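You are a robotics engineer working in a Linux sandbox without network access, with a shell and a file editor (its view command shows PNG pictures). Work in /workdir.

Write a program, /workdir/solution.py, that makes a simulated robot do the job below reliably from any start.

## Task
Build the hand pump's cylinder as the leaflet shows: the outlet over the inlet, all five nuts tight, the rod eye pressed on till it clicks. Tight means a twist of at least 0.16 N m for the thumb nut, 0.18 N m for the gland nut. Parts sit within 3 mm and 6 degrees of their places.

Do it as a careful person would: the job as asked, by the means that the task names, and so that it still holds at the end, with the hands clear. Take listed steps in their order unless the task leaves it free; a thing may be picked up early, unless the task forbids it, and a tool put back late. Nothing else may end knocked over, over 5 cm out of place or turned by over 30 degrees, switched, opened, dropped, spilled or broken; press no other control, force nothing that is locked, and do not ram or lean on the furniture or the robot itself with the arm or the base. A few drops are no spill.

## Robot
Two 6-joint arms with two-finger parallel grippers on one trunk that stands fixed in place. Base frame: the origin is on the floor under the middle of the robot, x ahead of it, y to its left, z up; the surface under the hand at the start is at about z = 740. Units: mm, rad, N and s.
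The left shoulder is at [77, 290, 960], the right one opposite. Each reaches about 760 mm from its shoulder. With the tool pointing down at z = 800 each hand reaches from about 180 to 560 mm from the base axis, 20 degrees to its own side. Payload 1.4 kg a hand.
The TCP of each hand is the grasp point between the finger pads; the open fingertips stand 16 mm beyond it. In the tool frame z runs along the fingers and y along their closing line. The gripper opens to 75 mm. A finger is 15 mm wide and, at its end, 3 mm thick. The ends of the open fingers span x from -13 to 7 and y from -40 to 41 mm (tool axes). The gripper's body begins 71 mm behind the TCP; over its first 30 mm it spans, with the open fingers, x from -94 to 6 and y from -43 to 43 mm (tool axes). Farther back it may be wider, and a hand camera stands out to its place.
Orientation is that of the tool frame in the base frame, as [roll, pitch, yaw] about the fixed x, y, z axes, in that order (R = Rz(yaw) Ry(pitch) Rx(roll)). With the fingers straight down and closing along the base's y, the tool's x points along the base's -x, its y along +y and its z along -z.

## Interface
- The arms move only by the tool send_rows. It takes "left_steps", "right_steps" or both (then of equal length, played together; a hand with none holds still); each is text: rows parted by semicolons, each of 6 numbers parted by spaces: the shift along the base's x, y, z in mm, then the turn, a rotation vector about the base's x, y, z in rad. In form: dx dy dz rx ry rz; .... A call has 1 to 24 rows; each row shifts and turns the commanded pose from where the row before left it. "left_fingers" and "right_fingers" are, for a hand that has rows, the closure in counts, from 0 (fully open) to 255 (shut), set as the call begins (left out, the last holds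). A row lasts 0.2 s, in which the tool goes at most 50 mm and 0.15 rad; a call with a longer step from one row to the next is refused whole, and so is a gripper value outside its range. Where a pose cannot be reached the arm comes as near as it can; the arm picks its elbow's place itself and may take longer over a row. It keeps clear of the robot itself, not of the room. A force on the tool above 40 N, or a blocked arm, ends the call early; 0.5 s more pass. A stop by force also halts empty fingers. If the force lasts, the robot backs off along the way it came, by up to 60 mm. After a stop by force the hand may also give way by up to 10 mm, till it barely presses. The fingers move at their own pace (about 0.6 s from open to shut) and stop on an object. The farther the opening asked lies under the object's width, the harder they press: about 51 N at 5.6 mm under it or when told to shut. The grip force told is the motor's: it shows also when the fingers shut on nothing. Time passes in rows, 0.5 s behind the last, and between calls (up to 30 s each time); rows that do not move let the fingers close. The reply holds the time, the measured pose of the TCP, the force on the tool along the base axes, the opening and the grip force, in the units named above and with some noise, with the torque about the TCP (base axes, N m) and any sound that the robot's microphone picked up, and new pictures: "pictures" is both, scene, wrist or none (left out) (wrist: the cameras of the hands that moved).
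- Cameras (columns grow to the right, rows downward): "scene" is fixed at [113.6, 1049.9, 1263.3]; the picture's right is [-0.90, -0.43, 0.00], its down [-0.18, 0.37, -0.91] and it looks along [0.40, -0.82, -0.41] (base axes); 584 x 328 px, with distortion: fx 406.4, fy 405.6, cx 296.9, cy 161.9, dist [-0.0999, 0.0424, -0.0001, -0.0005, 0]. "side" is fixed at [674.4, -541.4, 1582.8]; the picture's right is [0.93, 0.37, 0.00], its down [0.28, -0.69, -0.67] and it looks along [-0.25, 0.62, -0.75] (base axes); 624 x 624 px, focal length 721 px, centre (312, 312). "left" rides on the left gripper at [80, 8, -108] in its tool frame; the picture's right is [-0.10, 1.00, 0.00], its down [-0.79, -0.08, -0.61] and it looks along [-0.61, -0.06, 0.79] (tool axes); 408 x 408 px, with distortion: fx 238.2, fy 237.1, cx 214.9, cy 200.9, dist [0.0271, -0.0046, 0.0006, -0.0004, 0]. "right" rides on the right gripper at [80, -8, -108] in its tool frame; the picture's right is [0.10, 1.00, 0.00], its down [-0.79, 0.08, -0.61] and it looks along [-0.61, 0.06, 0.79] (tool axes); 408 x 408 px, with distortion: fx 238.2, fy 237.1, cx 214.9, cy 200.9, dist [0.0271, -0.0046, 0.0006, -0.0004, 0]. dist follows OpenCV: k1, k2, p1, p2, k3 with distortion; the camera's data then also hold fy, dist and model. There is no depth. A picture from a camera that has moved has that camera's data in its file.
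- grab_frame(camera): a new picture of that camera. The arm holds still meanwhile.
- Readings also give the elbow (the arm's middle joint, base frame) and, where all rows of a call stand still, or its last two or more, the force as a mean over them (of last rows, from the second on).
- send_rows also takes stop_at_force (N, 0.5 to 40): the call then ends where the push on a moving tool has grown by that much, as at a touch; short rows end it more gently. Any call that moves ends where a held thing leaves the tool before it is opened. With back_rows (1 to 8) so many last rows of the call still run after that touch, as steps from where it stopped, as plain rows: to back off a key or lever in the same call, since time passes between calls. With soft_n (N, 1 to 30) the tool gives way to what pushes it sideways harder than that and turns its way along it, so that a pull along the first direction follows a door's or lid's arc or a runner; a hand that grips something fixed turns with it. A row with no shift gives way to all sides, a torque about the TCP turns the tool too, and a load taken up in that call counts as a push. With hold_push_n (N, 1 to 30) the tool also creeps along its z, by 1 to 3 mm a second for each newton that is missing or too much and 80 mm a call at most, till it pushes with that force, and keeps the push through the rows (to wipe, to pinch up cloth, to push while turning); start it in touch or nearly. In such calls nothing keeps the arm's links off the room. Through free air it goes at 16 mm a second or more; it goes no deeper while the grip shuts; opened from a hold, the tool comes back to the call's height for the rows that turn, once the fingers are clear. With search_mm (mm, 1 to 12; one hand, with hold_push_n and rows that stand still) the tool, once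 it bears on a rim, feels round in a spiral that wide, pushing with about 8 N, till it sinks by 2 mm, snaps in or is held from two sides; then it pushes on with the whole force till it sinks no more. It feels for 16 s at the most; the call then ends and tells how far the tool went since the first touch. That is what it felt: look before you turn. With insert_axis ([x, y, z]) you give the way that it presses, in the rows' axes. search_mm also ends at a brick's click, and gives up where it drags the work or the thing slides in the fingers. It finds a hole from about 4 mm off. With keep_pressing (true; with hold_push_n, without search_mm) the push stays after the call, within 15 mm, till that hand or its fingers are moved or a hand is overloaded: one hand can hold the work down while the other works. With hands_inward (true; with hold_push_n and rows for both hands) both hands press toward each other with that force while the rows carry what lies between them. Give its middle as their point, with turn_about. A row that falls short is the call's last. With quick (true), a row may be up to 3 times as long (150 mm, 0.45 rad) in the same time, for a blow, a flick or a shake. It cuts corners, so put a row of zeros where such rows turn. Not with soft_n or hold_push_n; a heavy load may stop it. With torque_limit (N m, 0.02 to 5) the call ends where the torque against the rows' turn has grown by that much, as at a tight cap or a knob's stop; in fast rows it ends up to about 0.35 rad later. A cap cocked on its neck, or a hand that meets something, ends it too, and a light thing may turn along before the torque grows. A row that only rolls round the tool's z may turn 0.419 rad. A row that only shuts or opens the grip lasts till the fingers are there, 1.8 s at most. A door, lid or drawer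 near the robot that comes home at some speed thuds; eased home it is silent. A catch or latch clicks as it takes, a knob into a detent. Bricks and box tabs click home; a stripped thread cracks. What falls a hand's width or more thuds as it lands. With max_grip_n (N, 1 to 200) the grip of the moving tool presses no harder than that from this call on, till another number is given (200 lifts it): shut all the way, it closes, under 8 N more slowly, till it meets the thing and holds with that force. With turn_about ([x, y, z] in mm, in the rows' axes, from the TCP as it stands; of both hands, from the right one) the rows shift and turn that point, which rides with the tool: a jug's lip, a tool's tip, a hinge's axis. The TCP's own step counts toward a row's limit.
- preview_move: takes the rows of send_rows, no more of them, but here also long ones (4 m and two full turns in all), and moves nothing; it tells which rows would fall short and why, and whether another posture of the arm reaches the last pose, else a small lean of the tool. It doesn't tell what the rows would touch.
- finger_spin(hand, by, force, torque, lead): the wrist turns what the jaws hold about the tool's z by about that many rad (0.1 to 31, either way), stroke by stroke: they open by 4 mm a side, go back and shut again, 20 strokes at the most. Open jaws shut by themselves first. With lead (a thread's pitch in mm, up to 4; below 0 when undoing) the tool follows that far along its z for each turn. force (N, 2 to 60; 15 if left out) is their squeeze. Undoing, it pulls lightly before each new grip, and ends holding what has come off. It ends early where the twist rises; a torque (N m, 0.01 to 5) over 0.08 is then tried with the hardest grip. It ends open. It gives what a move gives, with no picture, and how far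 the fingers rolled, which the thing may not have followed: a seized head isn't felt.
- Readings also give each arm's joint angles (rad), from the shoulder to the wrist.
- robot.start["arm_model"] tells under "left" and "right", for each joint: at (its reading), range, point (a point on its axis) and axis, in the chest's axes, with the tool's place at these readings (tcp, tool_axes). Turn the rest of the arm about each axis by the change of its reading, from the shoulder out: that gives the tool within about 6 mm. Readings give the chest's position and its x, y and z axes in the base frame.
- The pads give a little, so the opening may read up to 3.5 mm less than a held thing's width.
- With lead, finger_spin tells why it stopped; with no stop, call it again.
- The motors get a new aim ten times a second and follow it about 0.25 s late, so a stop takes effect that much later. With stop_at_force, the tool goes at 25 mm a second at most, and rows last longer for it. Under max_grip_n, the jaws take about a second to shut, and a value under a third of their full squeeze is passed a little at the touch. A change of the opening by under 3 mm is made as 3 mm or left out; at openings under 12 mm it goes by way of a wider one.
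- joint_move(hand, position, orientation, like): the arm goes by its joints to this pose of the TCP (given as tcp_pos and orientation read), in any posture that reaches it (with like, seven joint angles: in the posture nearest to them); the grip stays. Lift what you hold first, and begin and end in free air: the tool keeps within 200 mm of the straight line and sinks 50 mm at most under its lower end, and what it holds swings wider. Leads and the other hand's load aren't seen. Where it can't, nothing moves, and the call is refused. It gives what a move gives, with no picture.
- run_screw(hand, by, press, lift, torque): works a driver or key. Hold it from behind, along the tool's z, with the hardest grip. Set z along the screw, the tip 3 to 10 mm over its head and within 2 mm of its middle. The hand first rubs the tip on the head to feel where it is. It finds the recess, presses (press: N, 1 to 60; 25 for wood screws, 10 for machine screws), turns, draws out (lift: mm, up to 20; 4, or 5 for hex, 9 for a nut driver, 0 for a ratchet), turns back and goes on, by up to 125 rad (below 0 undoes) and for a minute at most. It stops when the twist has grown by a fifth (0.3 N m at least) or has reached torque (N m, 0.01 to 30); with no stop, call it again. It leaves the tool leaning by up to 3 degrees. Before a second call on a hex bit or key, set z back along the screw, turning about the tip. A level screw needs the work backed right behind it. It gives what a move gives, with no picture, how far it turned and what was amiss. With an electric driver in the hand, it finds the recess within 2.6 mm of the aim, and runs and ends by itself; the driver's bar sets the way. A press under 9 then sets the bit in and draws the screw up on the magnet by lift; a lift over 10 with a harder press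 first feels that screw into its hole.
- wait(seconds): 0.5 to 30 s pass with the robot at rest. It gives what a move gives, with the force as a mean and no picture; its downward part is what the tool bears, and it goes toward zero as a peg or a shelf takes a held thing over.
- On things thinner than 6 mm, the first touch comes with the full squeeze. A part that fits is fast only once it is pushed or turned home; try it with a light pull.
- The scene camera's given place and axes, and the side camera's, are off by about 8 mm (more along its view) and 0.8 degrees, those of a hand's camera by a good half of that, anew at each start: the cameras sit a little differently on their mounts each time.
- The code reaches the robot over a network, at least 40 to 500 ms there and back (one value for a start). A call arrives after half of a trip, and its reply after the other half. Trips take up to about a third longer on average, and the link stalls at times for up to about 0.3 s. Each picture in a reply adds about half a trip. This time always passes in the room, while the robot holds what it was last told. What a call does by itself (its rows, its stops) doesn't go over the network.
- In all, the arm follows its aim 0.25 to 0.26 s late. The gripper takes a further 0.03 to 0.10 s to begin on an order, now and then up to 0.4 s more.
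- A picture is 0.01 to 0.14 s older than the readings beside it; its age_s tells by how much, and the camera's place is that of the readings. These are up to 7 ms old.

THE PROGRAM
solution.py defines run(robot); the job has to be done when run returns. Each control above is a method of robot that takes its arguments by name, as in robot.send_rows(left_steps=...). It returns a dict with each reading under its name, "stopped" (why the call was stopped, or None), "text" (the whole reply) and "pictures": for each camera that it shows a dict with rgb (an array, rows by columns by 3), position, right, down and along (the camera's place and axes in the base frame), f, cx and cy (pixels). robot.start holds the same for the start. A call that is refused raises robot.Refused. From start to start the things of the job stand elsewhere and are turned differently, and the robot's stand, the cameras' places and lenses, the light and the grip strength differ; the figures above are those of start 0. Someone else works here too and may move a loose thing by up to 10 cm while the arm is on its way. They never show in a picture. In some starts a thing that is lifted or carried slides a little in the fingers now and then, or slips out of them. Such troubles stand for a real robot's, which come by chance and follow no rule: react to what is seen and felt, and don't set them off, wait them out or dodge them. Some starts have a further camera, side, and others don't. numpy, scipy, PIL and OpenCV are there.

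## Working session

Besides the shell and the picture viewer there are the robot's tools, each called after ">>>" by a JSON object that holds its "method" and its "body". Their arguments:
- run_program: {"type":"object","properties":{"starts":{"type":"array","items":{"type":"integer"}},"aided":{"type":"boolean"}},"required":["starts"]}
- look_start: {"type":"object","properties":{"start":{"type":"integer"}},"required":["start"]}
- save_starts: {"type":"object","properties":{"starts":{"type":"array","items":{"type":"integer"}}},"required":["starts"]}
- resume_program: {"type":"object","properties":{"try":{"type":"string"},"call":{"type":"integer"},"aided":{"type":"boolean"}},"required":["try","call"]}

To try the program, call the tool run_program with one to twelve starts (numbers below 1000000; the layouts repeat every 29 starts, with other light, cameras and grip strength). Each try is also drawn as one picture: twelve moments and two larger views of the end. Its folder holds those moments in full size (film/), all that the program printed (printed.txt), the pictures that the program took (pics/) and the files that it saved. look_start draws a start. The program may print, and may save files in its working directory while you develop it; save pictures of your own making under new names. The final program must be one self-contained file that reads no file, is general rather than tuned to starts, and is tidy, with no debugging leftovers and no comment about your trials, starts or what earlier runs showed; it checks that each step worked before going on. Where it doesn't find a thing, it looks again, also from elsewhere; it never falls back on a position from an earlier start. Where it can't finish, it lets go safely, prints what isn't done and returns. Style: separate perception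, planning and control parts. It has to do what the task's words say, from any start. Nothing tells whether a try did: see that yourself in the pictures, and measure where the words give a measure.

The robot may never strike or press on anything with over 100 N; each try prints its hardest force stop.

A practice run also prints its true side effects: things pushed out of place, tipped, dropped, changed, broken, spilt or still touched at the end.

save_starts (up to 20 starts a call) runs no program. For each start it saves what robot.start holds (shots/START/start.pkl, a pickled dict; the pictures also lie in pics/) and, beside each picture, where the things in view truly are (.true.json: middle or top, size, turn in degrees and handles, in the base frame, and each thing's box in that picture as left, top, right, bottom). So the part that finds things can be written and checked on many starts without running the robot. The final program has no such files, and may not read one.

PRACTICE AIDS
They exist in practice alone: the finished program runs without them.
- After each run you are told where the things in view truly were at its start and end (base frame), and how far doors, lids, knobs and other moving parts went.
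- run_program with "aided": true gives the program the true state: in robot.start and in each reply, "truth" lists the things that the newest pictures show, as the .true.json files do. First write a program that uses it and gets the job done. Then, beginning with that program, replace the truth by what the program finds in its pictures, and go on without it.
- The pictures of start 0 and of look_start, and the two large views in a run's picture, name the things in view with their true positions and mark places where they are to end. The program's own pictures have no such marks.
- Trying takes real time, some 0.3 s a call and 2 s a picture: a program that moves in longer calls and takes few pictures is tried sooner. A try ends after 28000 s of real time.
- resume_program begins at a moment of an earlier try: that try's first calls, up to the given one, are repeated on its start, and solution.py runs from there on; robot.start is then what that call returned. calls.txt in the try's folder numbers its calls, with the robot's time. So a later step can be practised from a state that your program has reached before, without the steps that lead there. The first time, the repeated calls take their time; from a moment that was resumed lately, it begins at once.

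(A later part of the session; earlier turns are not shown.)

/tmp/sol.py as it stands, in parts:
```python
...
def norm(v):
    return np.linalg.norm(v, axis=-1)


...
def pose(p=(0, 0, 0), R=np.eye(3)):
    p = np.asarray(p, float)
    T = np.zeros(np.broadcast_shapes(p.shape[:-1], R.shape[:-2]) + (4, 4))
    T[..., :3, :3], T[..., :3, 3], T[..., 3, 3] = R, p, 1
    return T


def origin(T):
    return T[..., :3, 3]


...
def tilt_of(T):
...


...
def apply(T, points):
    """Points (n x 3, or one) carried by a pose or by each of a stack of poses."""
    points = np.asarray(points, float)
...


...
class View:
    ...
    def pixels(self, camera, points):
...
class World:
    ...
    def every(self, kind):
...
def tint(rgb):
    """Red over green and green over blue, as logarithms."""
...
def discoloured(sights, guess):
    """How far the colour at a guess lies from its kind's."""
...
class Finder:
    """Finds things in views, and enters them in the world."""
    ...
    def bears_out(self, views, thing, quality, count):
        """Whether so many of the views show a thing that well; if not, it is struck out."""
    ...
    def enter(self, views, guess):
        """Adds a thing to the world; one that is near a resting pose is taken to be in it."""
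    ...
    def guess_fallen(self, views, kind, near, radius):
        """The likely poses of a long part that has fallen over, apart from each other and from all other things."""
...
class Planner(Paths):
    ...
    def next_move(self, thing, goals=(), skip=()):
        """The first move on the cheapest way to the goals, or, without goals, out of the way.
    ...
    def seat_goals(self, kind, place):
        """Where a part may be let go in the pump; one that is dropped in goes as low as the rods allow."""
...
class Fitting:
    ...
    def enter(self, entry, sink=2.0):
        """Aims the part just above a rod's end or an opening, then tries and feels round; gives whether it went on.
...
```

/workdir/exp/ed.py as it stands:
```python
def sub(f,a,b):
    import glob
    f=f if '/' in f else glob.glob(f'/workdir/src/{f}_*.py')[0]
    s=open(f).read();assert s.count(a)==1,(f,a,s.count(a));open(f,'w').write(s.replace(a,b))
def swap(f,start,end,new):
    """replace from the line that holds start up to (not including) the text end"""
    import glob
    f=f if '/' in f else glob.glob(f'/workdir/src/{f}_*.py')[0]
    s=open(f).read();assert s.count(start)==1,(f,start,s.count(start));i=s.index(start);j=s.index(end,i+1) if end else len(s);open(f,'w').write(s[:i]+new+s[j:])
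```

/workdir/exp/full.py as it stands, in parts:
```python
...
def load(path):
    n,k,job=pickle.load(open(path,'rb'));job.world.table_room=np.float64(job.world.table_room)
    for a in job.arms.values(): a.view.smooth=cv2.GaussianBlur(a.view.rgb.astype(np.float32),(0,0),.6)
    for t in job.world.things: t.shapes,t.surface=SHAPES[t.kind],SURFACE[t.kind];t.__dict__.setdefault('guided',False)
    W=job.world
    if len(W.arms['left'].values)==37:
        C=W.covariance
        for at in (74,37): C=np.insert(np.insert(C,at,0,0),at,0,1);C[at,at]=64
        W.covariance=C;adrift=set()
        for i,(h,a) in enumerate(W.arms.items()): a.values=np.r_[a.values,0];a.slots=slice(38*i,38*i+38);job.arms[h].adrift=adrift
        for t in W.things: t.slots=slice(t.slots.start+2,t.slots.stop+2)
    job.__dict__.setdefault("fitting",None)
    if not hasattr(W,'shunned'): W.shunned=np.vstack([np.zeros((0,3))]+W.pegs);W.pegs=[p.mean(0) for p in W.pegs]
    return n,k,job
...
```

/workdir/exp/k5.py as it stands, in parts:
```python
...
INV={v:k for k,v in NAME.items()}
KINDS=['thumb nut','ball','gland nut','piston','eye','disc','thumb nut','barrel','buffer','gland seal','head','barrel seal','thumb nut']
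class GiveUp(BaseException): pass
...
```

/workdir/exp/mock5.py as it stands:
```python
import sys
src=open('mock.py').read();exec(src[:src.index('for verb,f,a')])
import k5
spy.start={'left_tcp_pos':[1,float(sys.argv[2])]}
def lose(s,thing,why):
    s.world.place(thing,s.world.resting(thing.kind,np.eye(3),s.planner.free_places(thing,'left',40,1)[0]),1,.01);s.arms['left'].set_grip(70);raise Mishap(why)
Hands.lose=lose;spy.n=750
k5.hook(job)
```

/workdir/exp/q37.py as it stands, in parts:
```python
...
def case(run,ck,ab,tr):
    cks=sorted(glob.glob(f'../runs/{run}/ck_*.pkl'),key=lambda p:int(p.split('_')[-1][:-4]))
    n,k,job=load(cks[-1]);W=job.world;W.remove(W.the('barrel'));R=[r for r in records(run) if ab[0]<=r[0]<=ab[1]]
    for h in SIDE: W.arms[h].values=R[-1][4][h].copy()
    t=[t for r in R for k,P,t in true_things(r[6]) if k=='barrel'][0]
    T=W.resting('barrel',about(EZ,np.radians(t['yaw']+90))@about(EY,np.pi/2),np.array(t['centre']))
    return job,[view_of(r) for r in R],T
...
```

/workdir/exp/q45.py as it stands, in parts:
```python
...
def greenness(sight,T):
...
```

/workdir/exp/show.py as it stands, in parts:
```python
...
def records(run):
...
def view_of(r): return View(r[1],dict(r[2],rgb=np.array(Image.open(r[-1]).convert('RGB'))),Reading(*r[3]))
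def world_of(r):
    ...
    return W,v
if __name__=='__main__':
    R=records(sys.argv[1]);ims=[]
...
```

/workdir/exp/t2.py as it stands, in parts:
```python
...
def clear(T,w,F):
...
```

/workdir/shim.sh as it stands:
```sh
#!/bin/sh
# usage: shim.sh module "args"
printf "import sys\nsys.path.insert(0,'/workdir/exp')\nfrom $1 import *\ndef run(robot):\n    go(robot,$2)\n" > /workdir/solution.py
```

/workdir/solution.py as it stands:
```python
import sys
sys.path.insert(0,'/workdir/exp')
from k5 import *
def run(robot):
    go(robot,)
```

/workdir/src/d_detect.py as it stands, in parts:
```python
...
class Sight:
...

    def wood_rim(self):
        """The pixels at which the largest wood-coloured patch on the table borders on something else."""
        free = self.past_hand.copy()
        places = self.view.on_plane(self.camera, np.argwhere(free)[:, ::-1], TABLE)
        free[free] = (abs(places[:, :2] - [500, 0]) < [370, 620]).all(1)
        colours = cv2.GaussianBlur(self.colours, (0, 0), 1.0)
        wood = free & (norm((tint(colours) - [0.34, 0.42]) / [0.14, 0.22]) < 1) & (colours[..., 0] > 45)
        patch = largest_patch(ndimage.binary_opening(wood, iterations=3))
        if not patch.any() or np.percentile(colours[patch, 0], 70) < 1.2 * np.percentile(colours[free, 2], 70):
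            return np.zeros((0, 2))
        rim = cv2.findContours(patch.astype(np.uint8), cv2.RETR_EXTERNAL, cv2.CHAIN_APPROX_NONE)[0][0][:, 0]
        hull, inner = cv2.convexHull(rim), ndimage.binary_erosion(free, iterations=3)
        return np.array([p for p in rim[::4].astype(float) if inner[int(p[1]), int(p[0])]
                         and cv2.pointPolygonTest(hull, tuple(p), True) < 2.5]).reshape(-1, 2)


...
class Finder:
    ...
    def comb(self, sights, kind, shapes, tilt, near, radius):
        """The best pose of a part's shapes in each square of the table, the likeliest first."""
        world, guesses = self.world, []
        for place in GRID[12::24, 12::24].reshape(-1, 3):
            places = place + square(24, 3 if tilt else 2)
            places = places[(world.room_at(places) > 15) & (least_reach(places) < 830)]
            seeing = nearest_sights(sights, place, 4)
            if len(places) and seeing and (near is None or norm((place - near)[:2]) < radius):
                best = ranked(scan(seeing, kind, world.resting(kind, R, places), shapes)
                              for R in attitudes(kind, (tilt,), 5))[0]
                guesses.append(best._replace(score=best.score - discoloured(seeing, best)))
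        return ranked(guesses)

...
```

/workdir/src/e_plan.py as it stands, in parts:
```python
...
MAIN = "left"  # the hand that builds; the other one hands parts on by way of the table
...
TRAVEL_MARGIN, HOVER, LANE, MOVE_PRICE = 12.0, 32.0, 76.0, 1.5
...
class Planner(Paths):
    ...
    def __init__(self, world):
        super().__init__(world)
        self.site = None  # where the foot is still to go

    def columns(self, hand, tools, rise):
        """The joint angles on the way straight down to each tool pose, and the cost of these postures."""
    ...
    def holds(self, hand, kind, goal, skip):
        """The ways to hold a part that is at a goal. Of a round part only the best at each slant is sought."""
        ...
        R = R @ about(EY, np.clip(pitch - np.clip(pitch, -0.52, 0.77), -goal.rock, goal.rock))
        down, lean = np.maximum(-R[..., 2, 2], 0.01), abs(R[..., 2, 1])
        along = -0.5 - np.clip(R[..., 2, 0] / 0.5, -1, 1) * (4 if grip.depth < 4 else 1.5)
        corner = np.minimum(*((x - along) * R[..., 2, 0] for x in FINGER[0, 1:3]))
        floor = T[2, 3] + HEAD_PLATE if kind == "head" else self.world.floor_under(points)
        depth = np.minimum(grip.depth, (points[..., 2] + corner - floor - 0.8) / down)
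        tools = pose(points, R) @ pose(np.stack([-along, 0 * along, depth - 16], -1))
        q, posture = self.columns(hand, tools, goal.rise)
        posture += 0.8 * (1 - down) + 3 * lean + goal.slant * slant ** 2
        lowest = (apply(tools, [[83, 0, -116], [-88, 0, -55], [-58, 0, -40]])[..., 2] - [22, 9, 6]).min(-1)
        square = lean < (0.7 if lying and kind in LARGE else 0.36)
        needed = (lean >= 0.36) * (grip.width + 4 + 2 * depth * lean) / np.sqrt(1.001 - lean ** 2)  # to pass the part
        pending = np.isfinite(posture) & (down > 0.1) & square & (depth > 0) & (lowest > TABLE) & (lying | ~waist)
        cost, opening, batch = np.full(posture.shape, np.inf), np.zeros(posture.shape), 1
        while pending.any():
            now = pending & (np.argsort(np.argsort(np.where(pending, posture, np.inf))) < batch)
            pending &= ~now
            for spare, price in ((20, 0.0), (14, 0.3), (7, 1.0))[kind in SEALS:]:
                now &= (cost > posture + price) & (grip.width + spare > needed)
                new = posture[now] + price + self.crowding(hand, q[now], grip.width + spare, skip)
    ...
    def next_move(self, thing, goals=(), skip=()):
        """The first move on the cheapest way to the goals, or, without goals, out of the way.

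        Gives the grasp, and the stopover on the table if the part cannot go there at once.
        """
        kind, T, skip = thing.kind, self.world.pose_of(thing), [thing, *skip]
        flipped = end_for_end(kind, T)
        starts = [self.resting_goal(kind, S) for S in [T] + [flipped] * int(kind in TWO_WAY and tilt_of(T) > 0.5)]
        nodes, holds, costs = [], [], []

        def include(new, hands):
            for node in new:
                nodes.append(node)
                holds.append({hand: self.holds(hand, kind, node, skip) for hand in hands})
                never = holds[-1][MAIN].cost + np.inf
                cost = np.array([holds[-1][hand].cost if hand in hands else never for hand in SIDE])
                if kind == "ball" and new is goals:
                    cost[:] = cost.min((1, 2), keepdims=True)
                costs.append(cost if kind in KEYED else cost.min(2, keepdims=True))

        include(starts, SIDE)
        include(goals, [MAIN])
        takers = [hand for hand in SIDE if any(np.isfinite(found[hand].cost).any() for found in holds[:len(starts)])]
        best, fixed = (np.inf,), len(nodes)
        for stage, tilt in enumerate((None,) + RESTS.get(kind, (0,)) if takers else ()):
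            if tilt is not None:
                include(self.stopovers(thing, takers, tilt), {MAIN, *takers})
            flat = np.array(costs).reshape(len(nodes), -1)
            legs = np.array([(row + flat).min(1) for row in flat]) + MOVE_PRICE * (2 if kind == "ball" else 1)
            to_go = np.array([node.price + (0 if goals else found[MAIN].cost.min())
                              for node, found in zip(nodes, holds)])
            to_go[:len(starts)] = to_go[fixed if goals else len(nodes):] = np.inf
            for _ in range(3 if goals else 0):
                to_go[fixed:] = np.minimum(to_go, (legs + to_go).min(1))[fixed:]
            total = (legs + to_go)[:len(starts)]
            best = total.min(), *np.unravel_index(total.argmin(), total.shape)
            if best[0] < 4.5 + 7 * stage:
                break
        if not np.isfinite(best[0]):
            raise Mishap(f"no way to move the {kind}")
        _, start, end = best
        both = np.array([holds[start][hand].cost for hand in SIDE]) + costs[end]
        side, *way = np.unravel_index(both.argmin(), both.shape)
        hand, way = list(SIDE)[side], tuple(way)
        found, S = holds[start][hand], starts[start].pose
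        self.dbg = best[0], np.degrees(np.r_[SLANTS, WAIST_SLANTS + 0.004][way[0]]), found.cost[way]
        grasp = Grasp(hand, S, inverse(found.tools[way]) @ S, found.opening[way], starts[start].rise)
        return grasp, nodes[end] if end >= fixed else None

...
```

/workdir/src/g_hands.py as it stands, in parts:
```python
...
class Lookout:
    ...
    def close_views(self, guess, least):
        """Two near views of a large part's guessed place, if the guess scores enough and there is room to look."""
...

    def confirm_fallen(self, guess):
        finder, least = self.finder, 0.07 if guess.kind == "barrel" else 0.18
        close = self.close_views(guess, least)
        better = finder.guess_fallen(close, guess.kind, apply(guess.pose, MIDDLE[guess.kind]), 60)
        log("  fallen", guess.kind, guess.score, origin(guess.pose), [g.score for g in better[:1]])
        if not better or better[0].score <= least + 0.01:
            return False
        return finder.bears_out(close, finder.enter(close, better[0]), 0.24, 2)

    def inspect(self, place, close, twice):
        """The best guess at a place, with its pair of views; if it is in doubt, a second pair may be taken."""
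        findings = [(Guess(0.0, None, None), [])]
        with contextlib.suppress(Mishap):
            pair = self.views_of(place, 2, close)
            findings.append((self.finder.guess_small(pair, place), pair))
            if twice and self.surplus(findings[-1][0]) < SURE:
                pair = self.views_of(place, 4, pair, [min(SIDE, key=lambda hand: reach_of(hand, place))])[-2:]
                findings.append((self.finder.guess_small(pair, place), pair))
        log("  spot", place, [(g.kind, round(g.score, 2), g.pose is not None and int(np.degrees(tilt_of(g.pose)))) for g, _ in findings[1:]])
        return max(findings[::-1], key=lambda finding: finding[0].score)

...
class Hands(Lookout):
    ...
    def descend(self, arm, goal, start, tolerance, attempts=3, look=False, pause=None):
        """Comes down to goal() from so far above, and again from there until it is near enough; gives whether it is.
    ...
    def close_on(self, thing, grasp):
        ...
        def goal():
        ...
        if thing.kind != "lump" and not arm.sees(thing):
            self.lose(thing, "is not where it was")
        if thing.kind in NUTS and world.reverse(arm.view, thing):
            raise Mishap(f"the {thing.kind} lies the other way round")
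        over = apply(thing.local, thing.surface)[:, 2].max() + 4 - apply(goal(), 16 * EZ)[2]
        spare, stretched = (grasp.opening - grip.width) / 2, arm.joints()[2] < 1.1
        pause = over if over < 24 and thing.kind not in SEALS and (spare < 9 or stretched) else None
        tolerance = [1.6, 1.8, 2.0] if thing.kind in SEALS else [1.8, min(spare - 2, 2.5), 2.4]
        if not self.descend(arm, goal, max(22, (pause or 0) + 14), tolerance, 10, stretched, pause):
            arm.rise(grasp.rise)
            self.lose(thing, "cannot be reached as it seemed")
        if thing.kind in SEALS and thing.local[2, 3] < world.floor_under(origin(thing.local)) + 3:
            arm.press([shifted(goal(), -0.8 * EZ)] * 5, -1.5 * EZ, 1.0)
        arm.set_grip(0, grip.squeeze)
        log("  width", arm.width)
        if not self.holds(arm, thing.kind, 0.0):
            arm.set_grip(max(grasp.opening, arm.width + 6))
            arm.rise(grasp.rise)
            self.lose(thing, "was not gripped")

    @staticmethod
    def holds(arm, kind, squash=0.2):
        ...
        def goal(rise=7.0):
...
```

View /workdir/v/a.png

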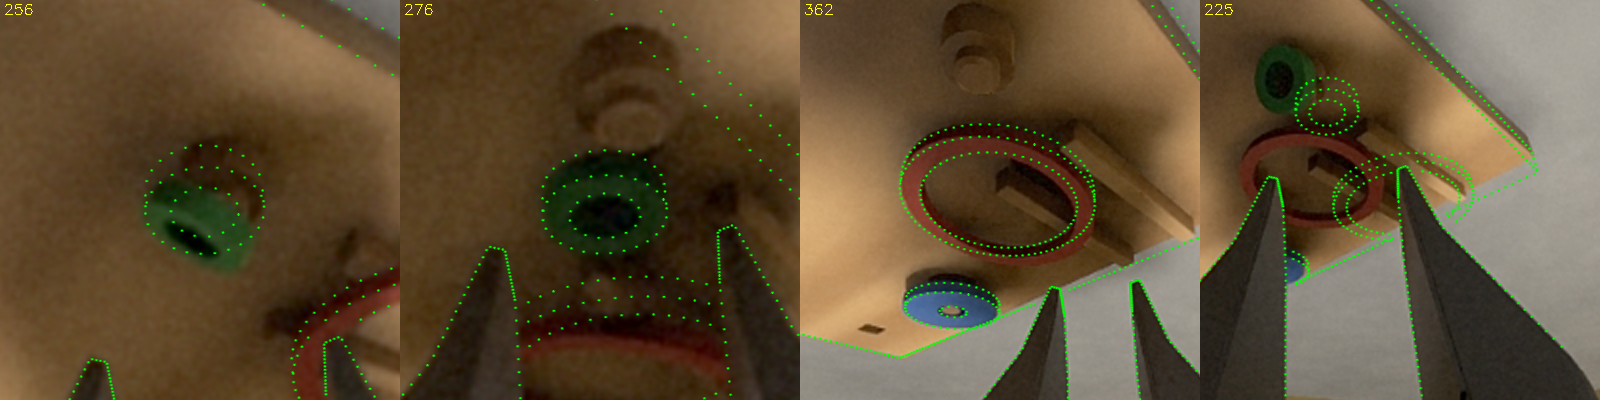

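```bash
cd /workdir/exp && export OMP_NUM_THREADS=1 && cp -r ../src ../old/src_043 && cat > p1.py <<'E'
from ed import *
sub('e','''        self.site = None  # where the foot is still to go
''','''        self.site = None  # where the foot is still to go
        self.failures = []  # tool poses at which a part was not got
''')
sub('e','''        posture += 0.8 * (1 - down) + 3 * lean + goal.slant * slant ** 2
''','''        posture += 0.8 * (1 - down) + 3 * lean + goal.slant * slant ** 2
        for F in self.failures:
            posture += 5 * np.exp(-(norm(origin(tools) - origin(F)) / 22) ** 2) * (R[..., 1] @ F[:3, 1]) ** 8
''')
swap('e','''        nodes, holds, costs = [], [], []
''','''        include(starts, SIDE)''','''        nodes, holds, leaving, arriving = [], [], [], []

        def priced(node, hands):
            found = {hand: self.holds(hand, kind, node, skip) for hand in hands}
            cost = np.array([found[hand].cost if hand in hands else found[MAIN].cost + np.inf for hand in SIDE])
            return found, cost if kind in KEYED else cost.min(2, keepdims=True)

        def include(new, hands):
            for node in new:
                found, cost = priced(node, hands)
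                if kind == "ball" and new is goals:
                    cost[:] = cost.min((1, 2), keepdims=True)
                nodes.append(node)
                holds.append(found)
                arriving.append(cost)
                tipped = node.rock and tilt_of(node.pose) > 0.5
                leaving.append(priced(node._replace(rock=0.0), hands)[1] if tipped else cost)

''')
sub('e','''            flat = np.array(costs).reshape(len(nodes), -1)
            legs = np.array([(row + flat).min(1) for row in flat]) + MOVE_PRICE * (2 if kind == "ball" else 1)
''','''            legs = np.array([(cost + arriving).min((1, 2, 3)) for cost in leaving]) + MOVE_PRICE * (1 + (kind == "ball"))
''')
sub('e','for hand in SIDE]) + costs[end]','for hand in SIDE]) + arriving[end]')
sub('g','''        if not self.descend(arm, goal, max(22, (pause or 0) + 14), tolerance, 10, stretched, pause):
''','''        self.planner.failures.append(goal())
        if not self.descend(arm, goal, max(22, (pause or 0) + 14), tolerance, 10, stretched, pause):
''')
sub('g','''            self.lose(thing, "was not gripped")
''','''            self.lose(thing, "was not gripped")
        self.planner.failures.clear()
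''')
sub('d','''    def wood_rim(self):''','''    def greenness(self, T):
        """By how much the table looks greener through the barrel, if that is at this pose, than round it."""
        corners = cv2.convexHull(self.view.pixels(self.camera, apply(T, SURFACE["barrel"])).astype(np.int32))
        gap = cv2.distanceTransform(cv2.fillConvexPoly(np.ones(self.free.shape, np.uint8), corners, 0), cv2.DIST_L2, 3)
        patches = [self.colours[self.on_table & part] for part in (gap == 0, (gap > 3) & (gap < 12))]
        if min(map(len, patches)) < 50:
            return 0.0
        inside, around = (tint(np.median(patch, 0)) for patch in patches)
        return np.clip(((inside - around) * [-1, 1]).min(), 0, 0.02)

    def wood_rim(self):''')
sub('d','inside, around = (tint(np.median(patch, 0)) for patch in patches)','inside, around = (np.median(tint(patch), 0) for patch in patches)')
sub('d','''                guesses.append(best._replace(score=best.score - discoloured(seeing, best)))
''','''                green = np.median([sight.greenness(best.pose) for sight in seeing]) if tilt and kind == "barrel" else 0
                guesses.append(best._replace(score=best.score + 8 * green - discoloured(seeing, best)))
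''')
swap('g','''    def confirm_fallen(self, guess):''','''    def inspect(''','''    def confirm_fallen(self, guess):
        finder, faint = self.finder, guess.kind == "barrel"
        close = self.close_views(guess, 0.09 if faint else 0.18)
        better = finder.guess_fallen(close, guess.kind, apply(guess.pose, MIDDLE[guess.kind]), 60)
        log("  fallen", guess.kind, guess.score, origin(guess.pose), [g.score for g in better[:1]])
        if not better or better[0].score <= (0.16 if faint else 0.19):
            return False
        thing = finder.enter(close, better[0])
        return faint or finder.bears_out(close, thing, 0.24, 2)

''')
E
PYTHONPATH=. python p1.py && grep -n "include(starts" -B3 -A3 ../src/e_plan.py && grep -n "def inspect" -B3 ../src/g_hands.py && cat > q46.py <<'E'
from show import *
for run,ns in (('043_start35',[(597,600),(604,605),(633,634)]),('043_start39',[(510,513),(514,515),(546,547)]),('043_start37',[(162,163)])):
    R=records(run)
    for a,b in ns:
        rr=[r for r in R if a<=r[0]<=b];W,v=world_of(rr[-1]);V=[view_of(r) for r in rr];W.table_room+=100;F=Finder(W)
        tr=[t for r in R if b-60<r[0]<=b for t in r[6] if t['name']=='clear barrel'][-1];m=np.array(tr['centre'])
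        G=F.guess_fallen(V,'barrel',m,60 if len(V)==2 else 200)
        print(run,a,m,tr['yaw'],[(round(float(g.score),2),apply(g.pose,MIDDLE['barrel'])[:2].round().tolist(),int(np.degrees(np.arctan2(g.pose[1,2],g.pose[0,2])))) for g in G[:3]])
E
time python q46.py; time python mock5.py 2>&1 | tail -5 | cut -c1-300
```

```text
338-                tipped = node.rock and tilt_of(node.pose) > 0.5
339-                leaving.append(priced(node._replace(rock=0.0), hands)[1] if tipped else cost)
340-
341:        include(starts, SIDE)
342-        include(goals, [MAIN])
343-        takers = [hand for hand in SIDE if any(np.isfinite(found[hand].cost).any() for found in holds[:len(starts)])]
344-        best, fixed = (np.inf,), len(nodes)
124-        thing = finder.enter(close, better[0])
125-        return faint or finder.bears_out(close, thing, 0.24, 2)
126-
127:    def inspect(self, place, close, twice):
043_start35 597 [374. 263. 767.] 110.0 [(0.23, [376.0, 261.0], 19), (0.21, [283.0, 219.0], 135), (0.18, [274.0, 426.0], 24)]
043_start35 604 [374. 263. 767.] 110.0 [(0.22, [373.0, 264.0], 19)]
043_start35 633 [374. 263. 767.] 110.0 [(0.21, [379.0, 261.0], 24), (0.03, [322.0, 222.0], 0)]
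043_start39 510 [550. 159. 767.] -54.0 [(0.25, [550.0, 159.0], 35), (0.08, [637.0, 138.0], 75), (0.07, [676.0, 42.0], 75)]
043_start39 514 [550. 159. 767.] -54.0 [(0.23, [550.0, 159.0], 35), (0.02, [610.0, 135.0], 75)]
043_start39 546 [550. 159. 767.] -54.0 [(0.23, [553.0, 159.0], 35), (0.01, [526.0, 198.0], 35), (0.01, [610.0, 129.0], 70)]
043_start37 162 [401. 341. 766.] -112.0 [(0.26, [400.0, 345.0], 160), (-0.0, [385.0, 300.0], 155)]
  File "/workdir/exp/mock5.py", line 2, in <module>
    src=open('mock.py').read();exec(src[:src.index('for verb,f,a')])
                               ~~~~^^^^^^^^^^^^^^^^^^^^^^^^^^^^^^^^^
  File "<string>", line 29, in <module>
IndexError: list index out of range
real	0m56.742s
user	0m54.991s
sys	0m0.418s

real	0m0.597s
user	0m0.507s
sys	0m0.077s
```

```bash
cd /workdir/exp && export OMP_NUM_THREADS=1 && sed -i 's/    job.__dict__.setdefault("fitting",None)/    job.__dict__.setdefault("fitting",None);job.planner.__dict__.setdefault("failures",[])/' full.py && cat > q47.py <<'E'
"""plans the chain of moves from a recorded state"""
from full import *
from show import records
lib.log=lambda *a:None
def state(run,n):
    _,_,job=load(glob.glob(f'../runs/{run}/ck_*.pkl')[0]);W=job.world;r=min((r for r in records(run) if r[0]>n),key=lambda r:r[0])
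    W.things=[]
    for k,T,c,f in r[5]: W.add(k,T,.5,.005,.005)
    return job
if __name__=='__main__':
  for a in sys.argv[1:]:
    s,n,kind=a.split(':');kind=kind.replace('_',' ');job=state('043_start'+s,int(n));W,P=job.world,job.planner
    t=max(W.every(kind),key=lambda t:tilt_of(t.local));out=[];t0=time.time()
    for _ in range(6):
        try: g,st=P.next_move(t,P.seat_goals(kind,ROD_PLACES[0]*(kind=='thumb nut')))
        except Mishap as e: out.append(str(e));break
        out.append(f"t{np.degrees(tilt_of(t.local)):.0f} {g.hand[0]} {np.round(P.dbg,1)}")
        if not st: break
        t.local=st.pose
    print(a,out,int(time.time()-t0))
E
python q47.py 30:791:thumb_nut 29:196:thumb_nut 29:289:gland_nut 30:640:piston & python q47.py 31:359:barrel 29:171:thumb_nut 30:200:thumb_nut 38:150:thumb_nut; wait
```

```text
31:359:barrel ['t90 l [  6.1 -57.    0.4]', 't0 l [ 3.  20.   0.1]'] 2
29:171:thumb_nut ['t90 l [  8.  -57.    0.3]'] 2
30:200:thumb_nut ['t0 l [ 2.6 10.   0.9]'] 0
38:150:thumb_nut ['t167 l [   8.2 -110.     0.7]', 't90 l [ 5.1 57.   1.2]', 't0 l [1.8 0.  0.1]'] 14
30:791:thumb_nut ['t180 l [  28.3 -135.     1.4]', 't90 l [ 17.3 -90.    4. ]', 't90 l [  9.6 -57.    1.9]'] 11
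29:196:thumb_nut ['t180 l [   8.7 -135.     0.9]', 't90 l [ 5.  57.   1.2]', 't0 l [1.8 0.  0.2]'] 16
29:289:gland_nut ['t180 r [  11.3 -135.     0.8]', 't90 r [ 6.8 90.   0.3]', 't90 l [ 4.9 57.   1. ]', 't0 l [ 1.9 10.   0.2]'] 23
30:640:piston ['t97 l [ 14.8 110.2   0.2]', 't97 l [ 11.2 -49.8   3.7]', 't97 l [  5.7 -57.    0.6]', 't0 l [ 2.3 30.   0.1]'] 3
```

```bash
cd /workdir && python build.py /tmp/s.py && ./shim.sh full "last=99" && df -h /workdir | tail -1
```

```text
unused local surface step
unused local edges eye
undefined set() long [1743] lines 2935
/dev/vda        252G  9.3G   72G  12% /
```

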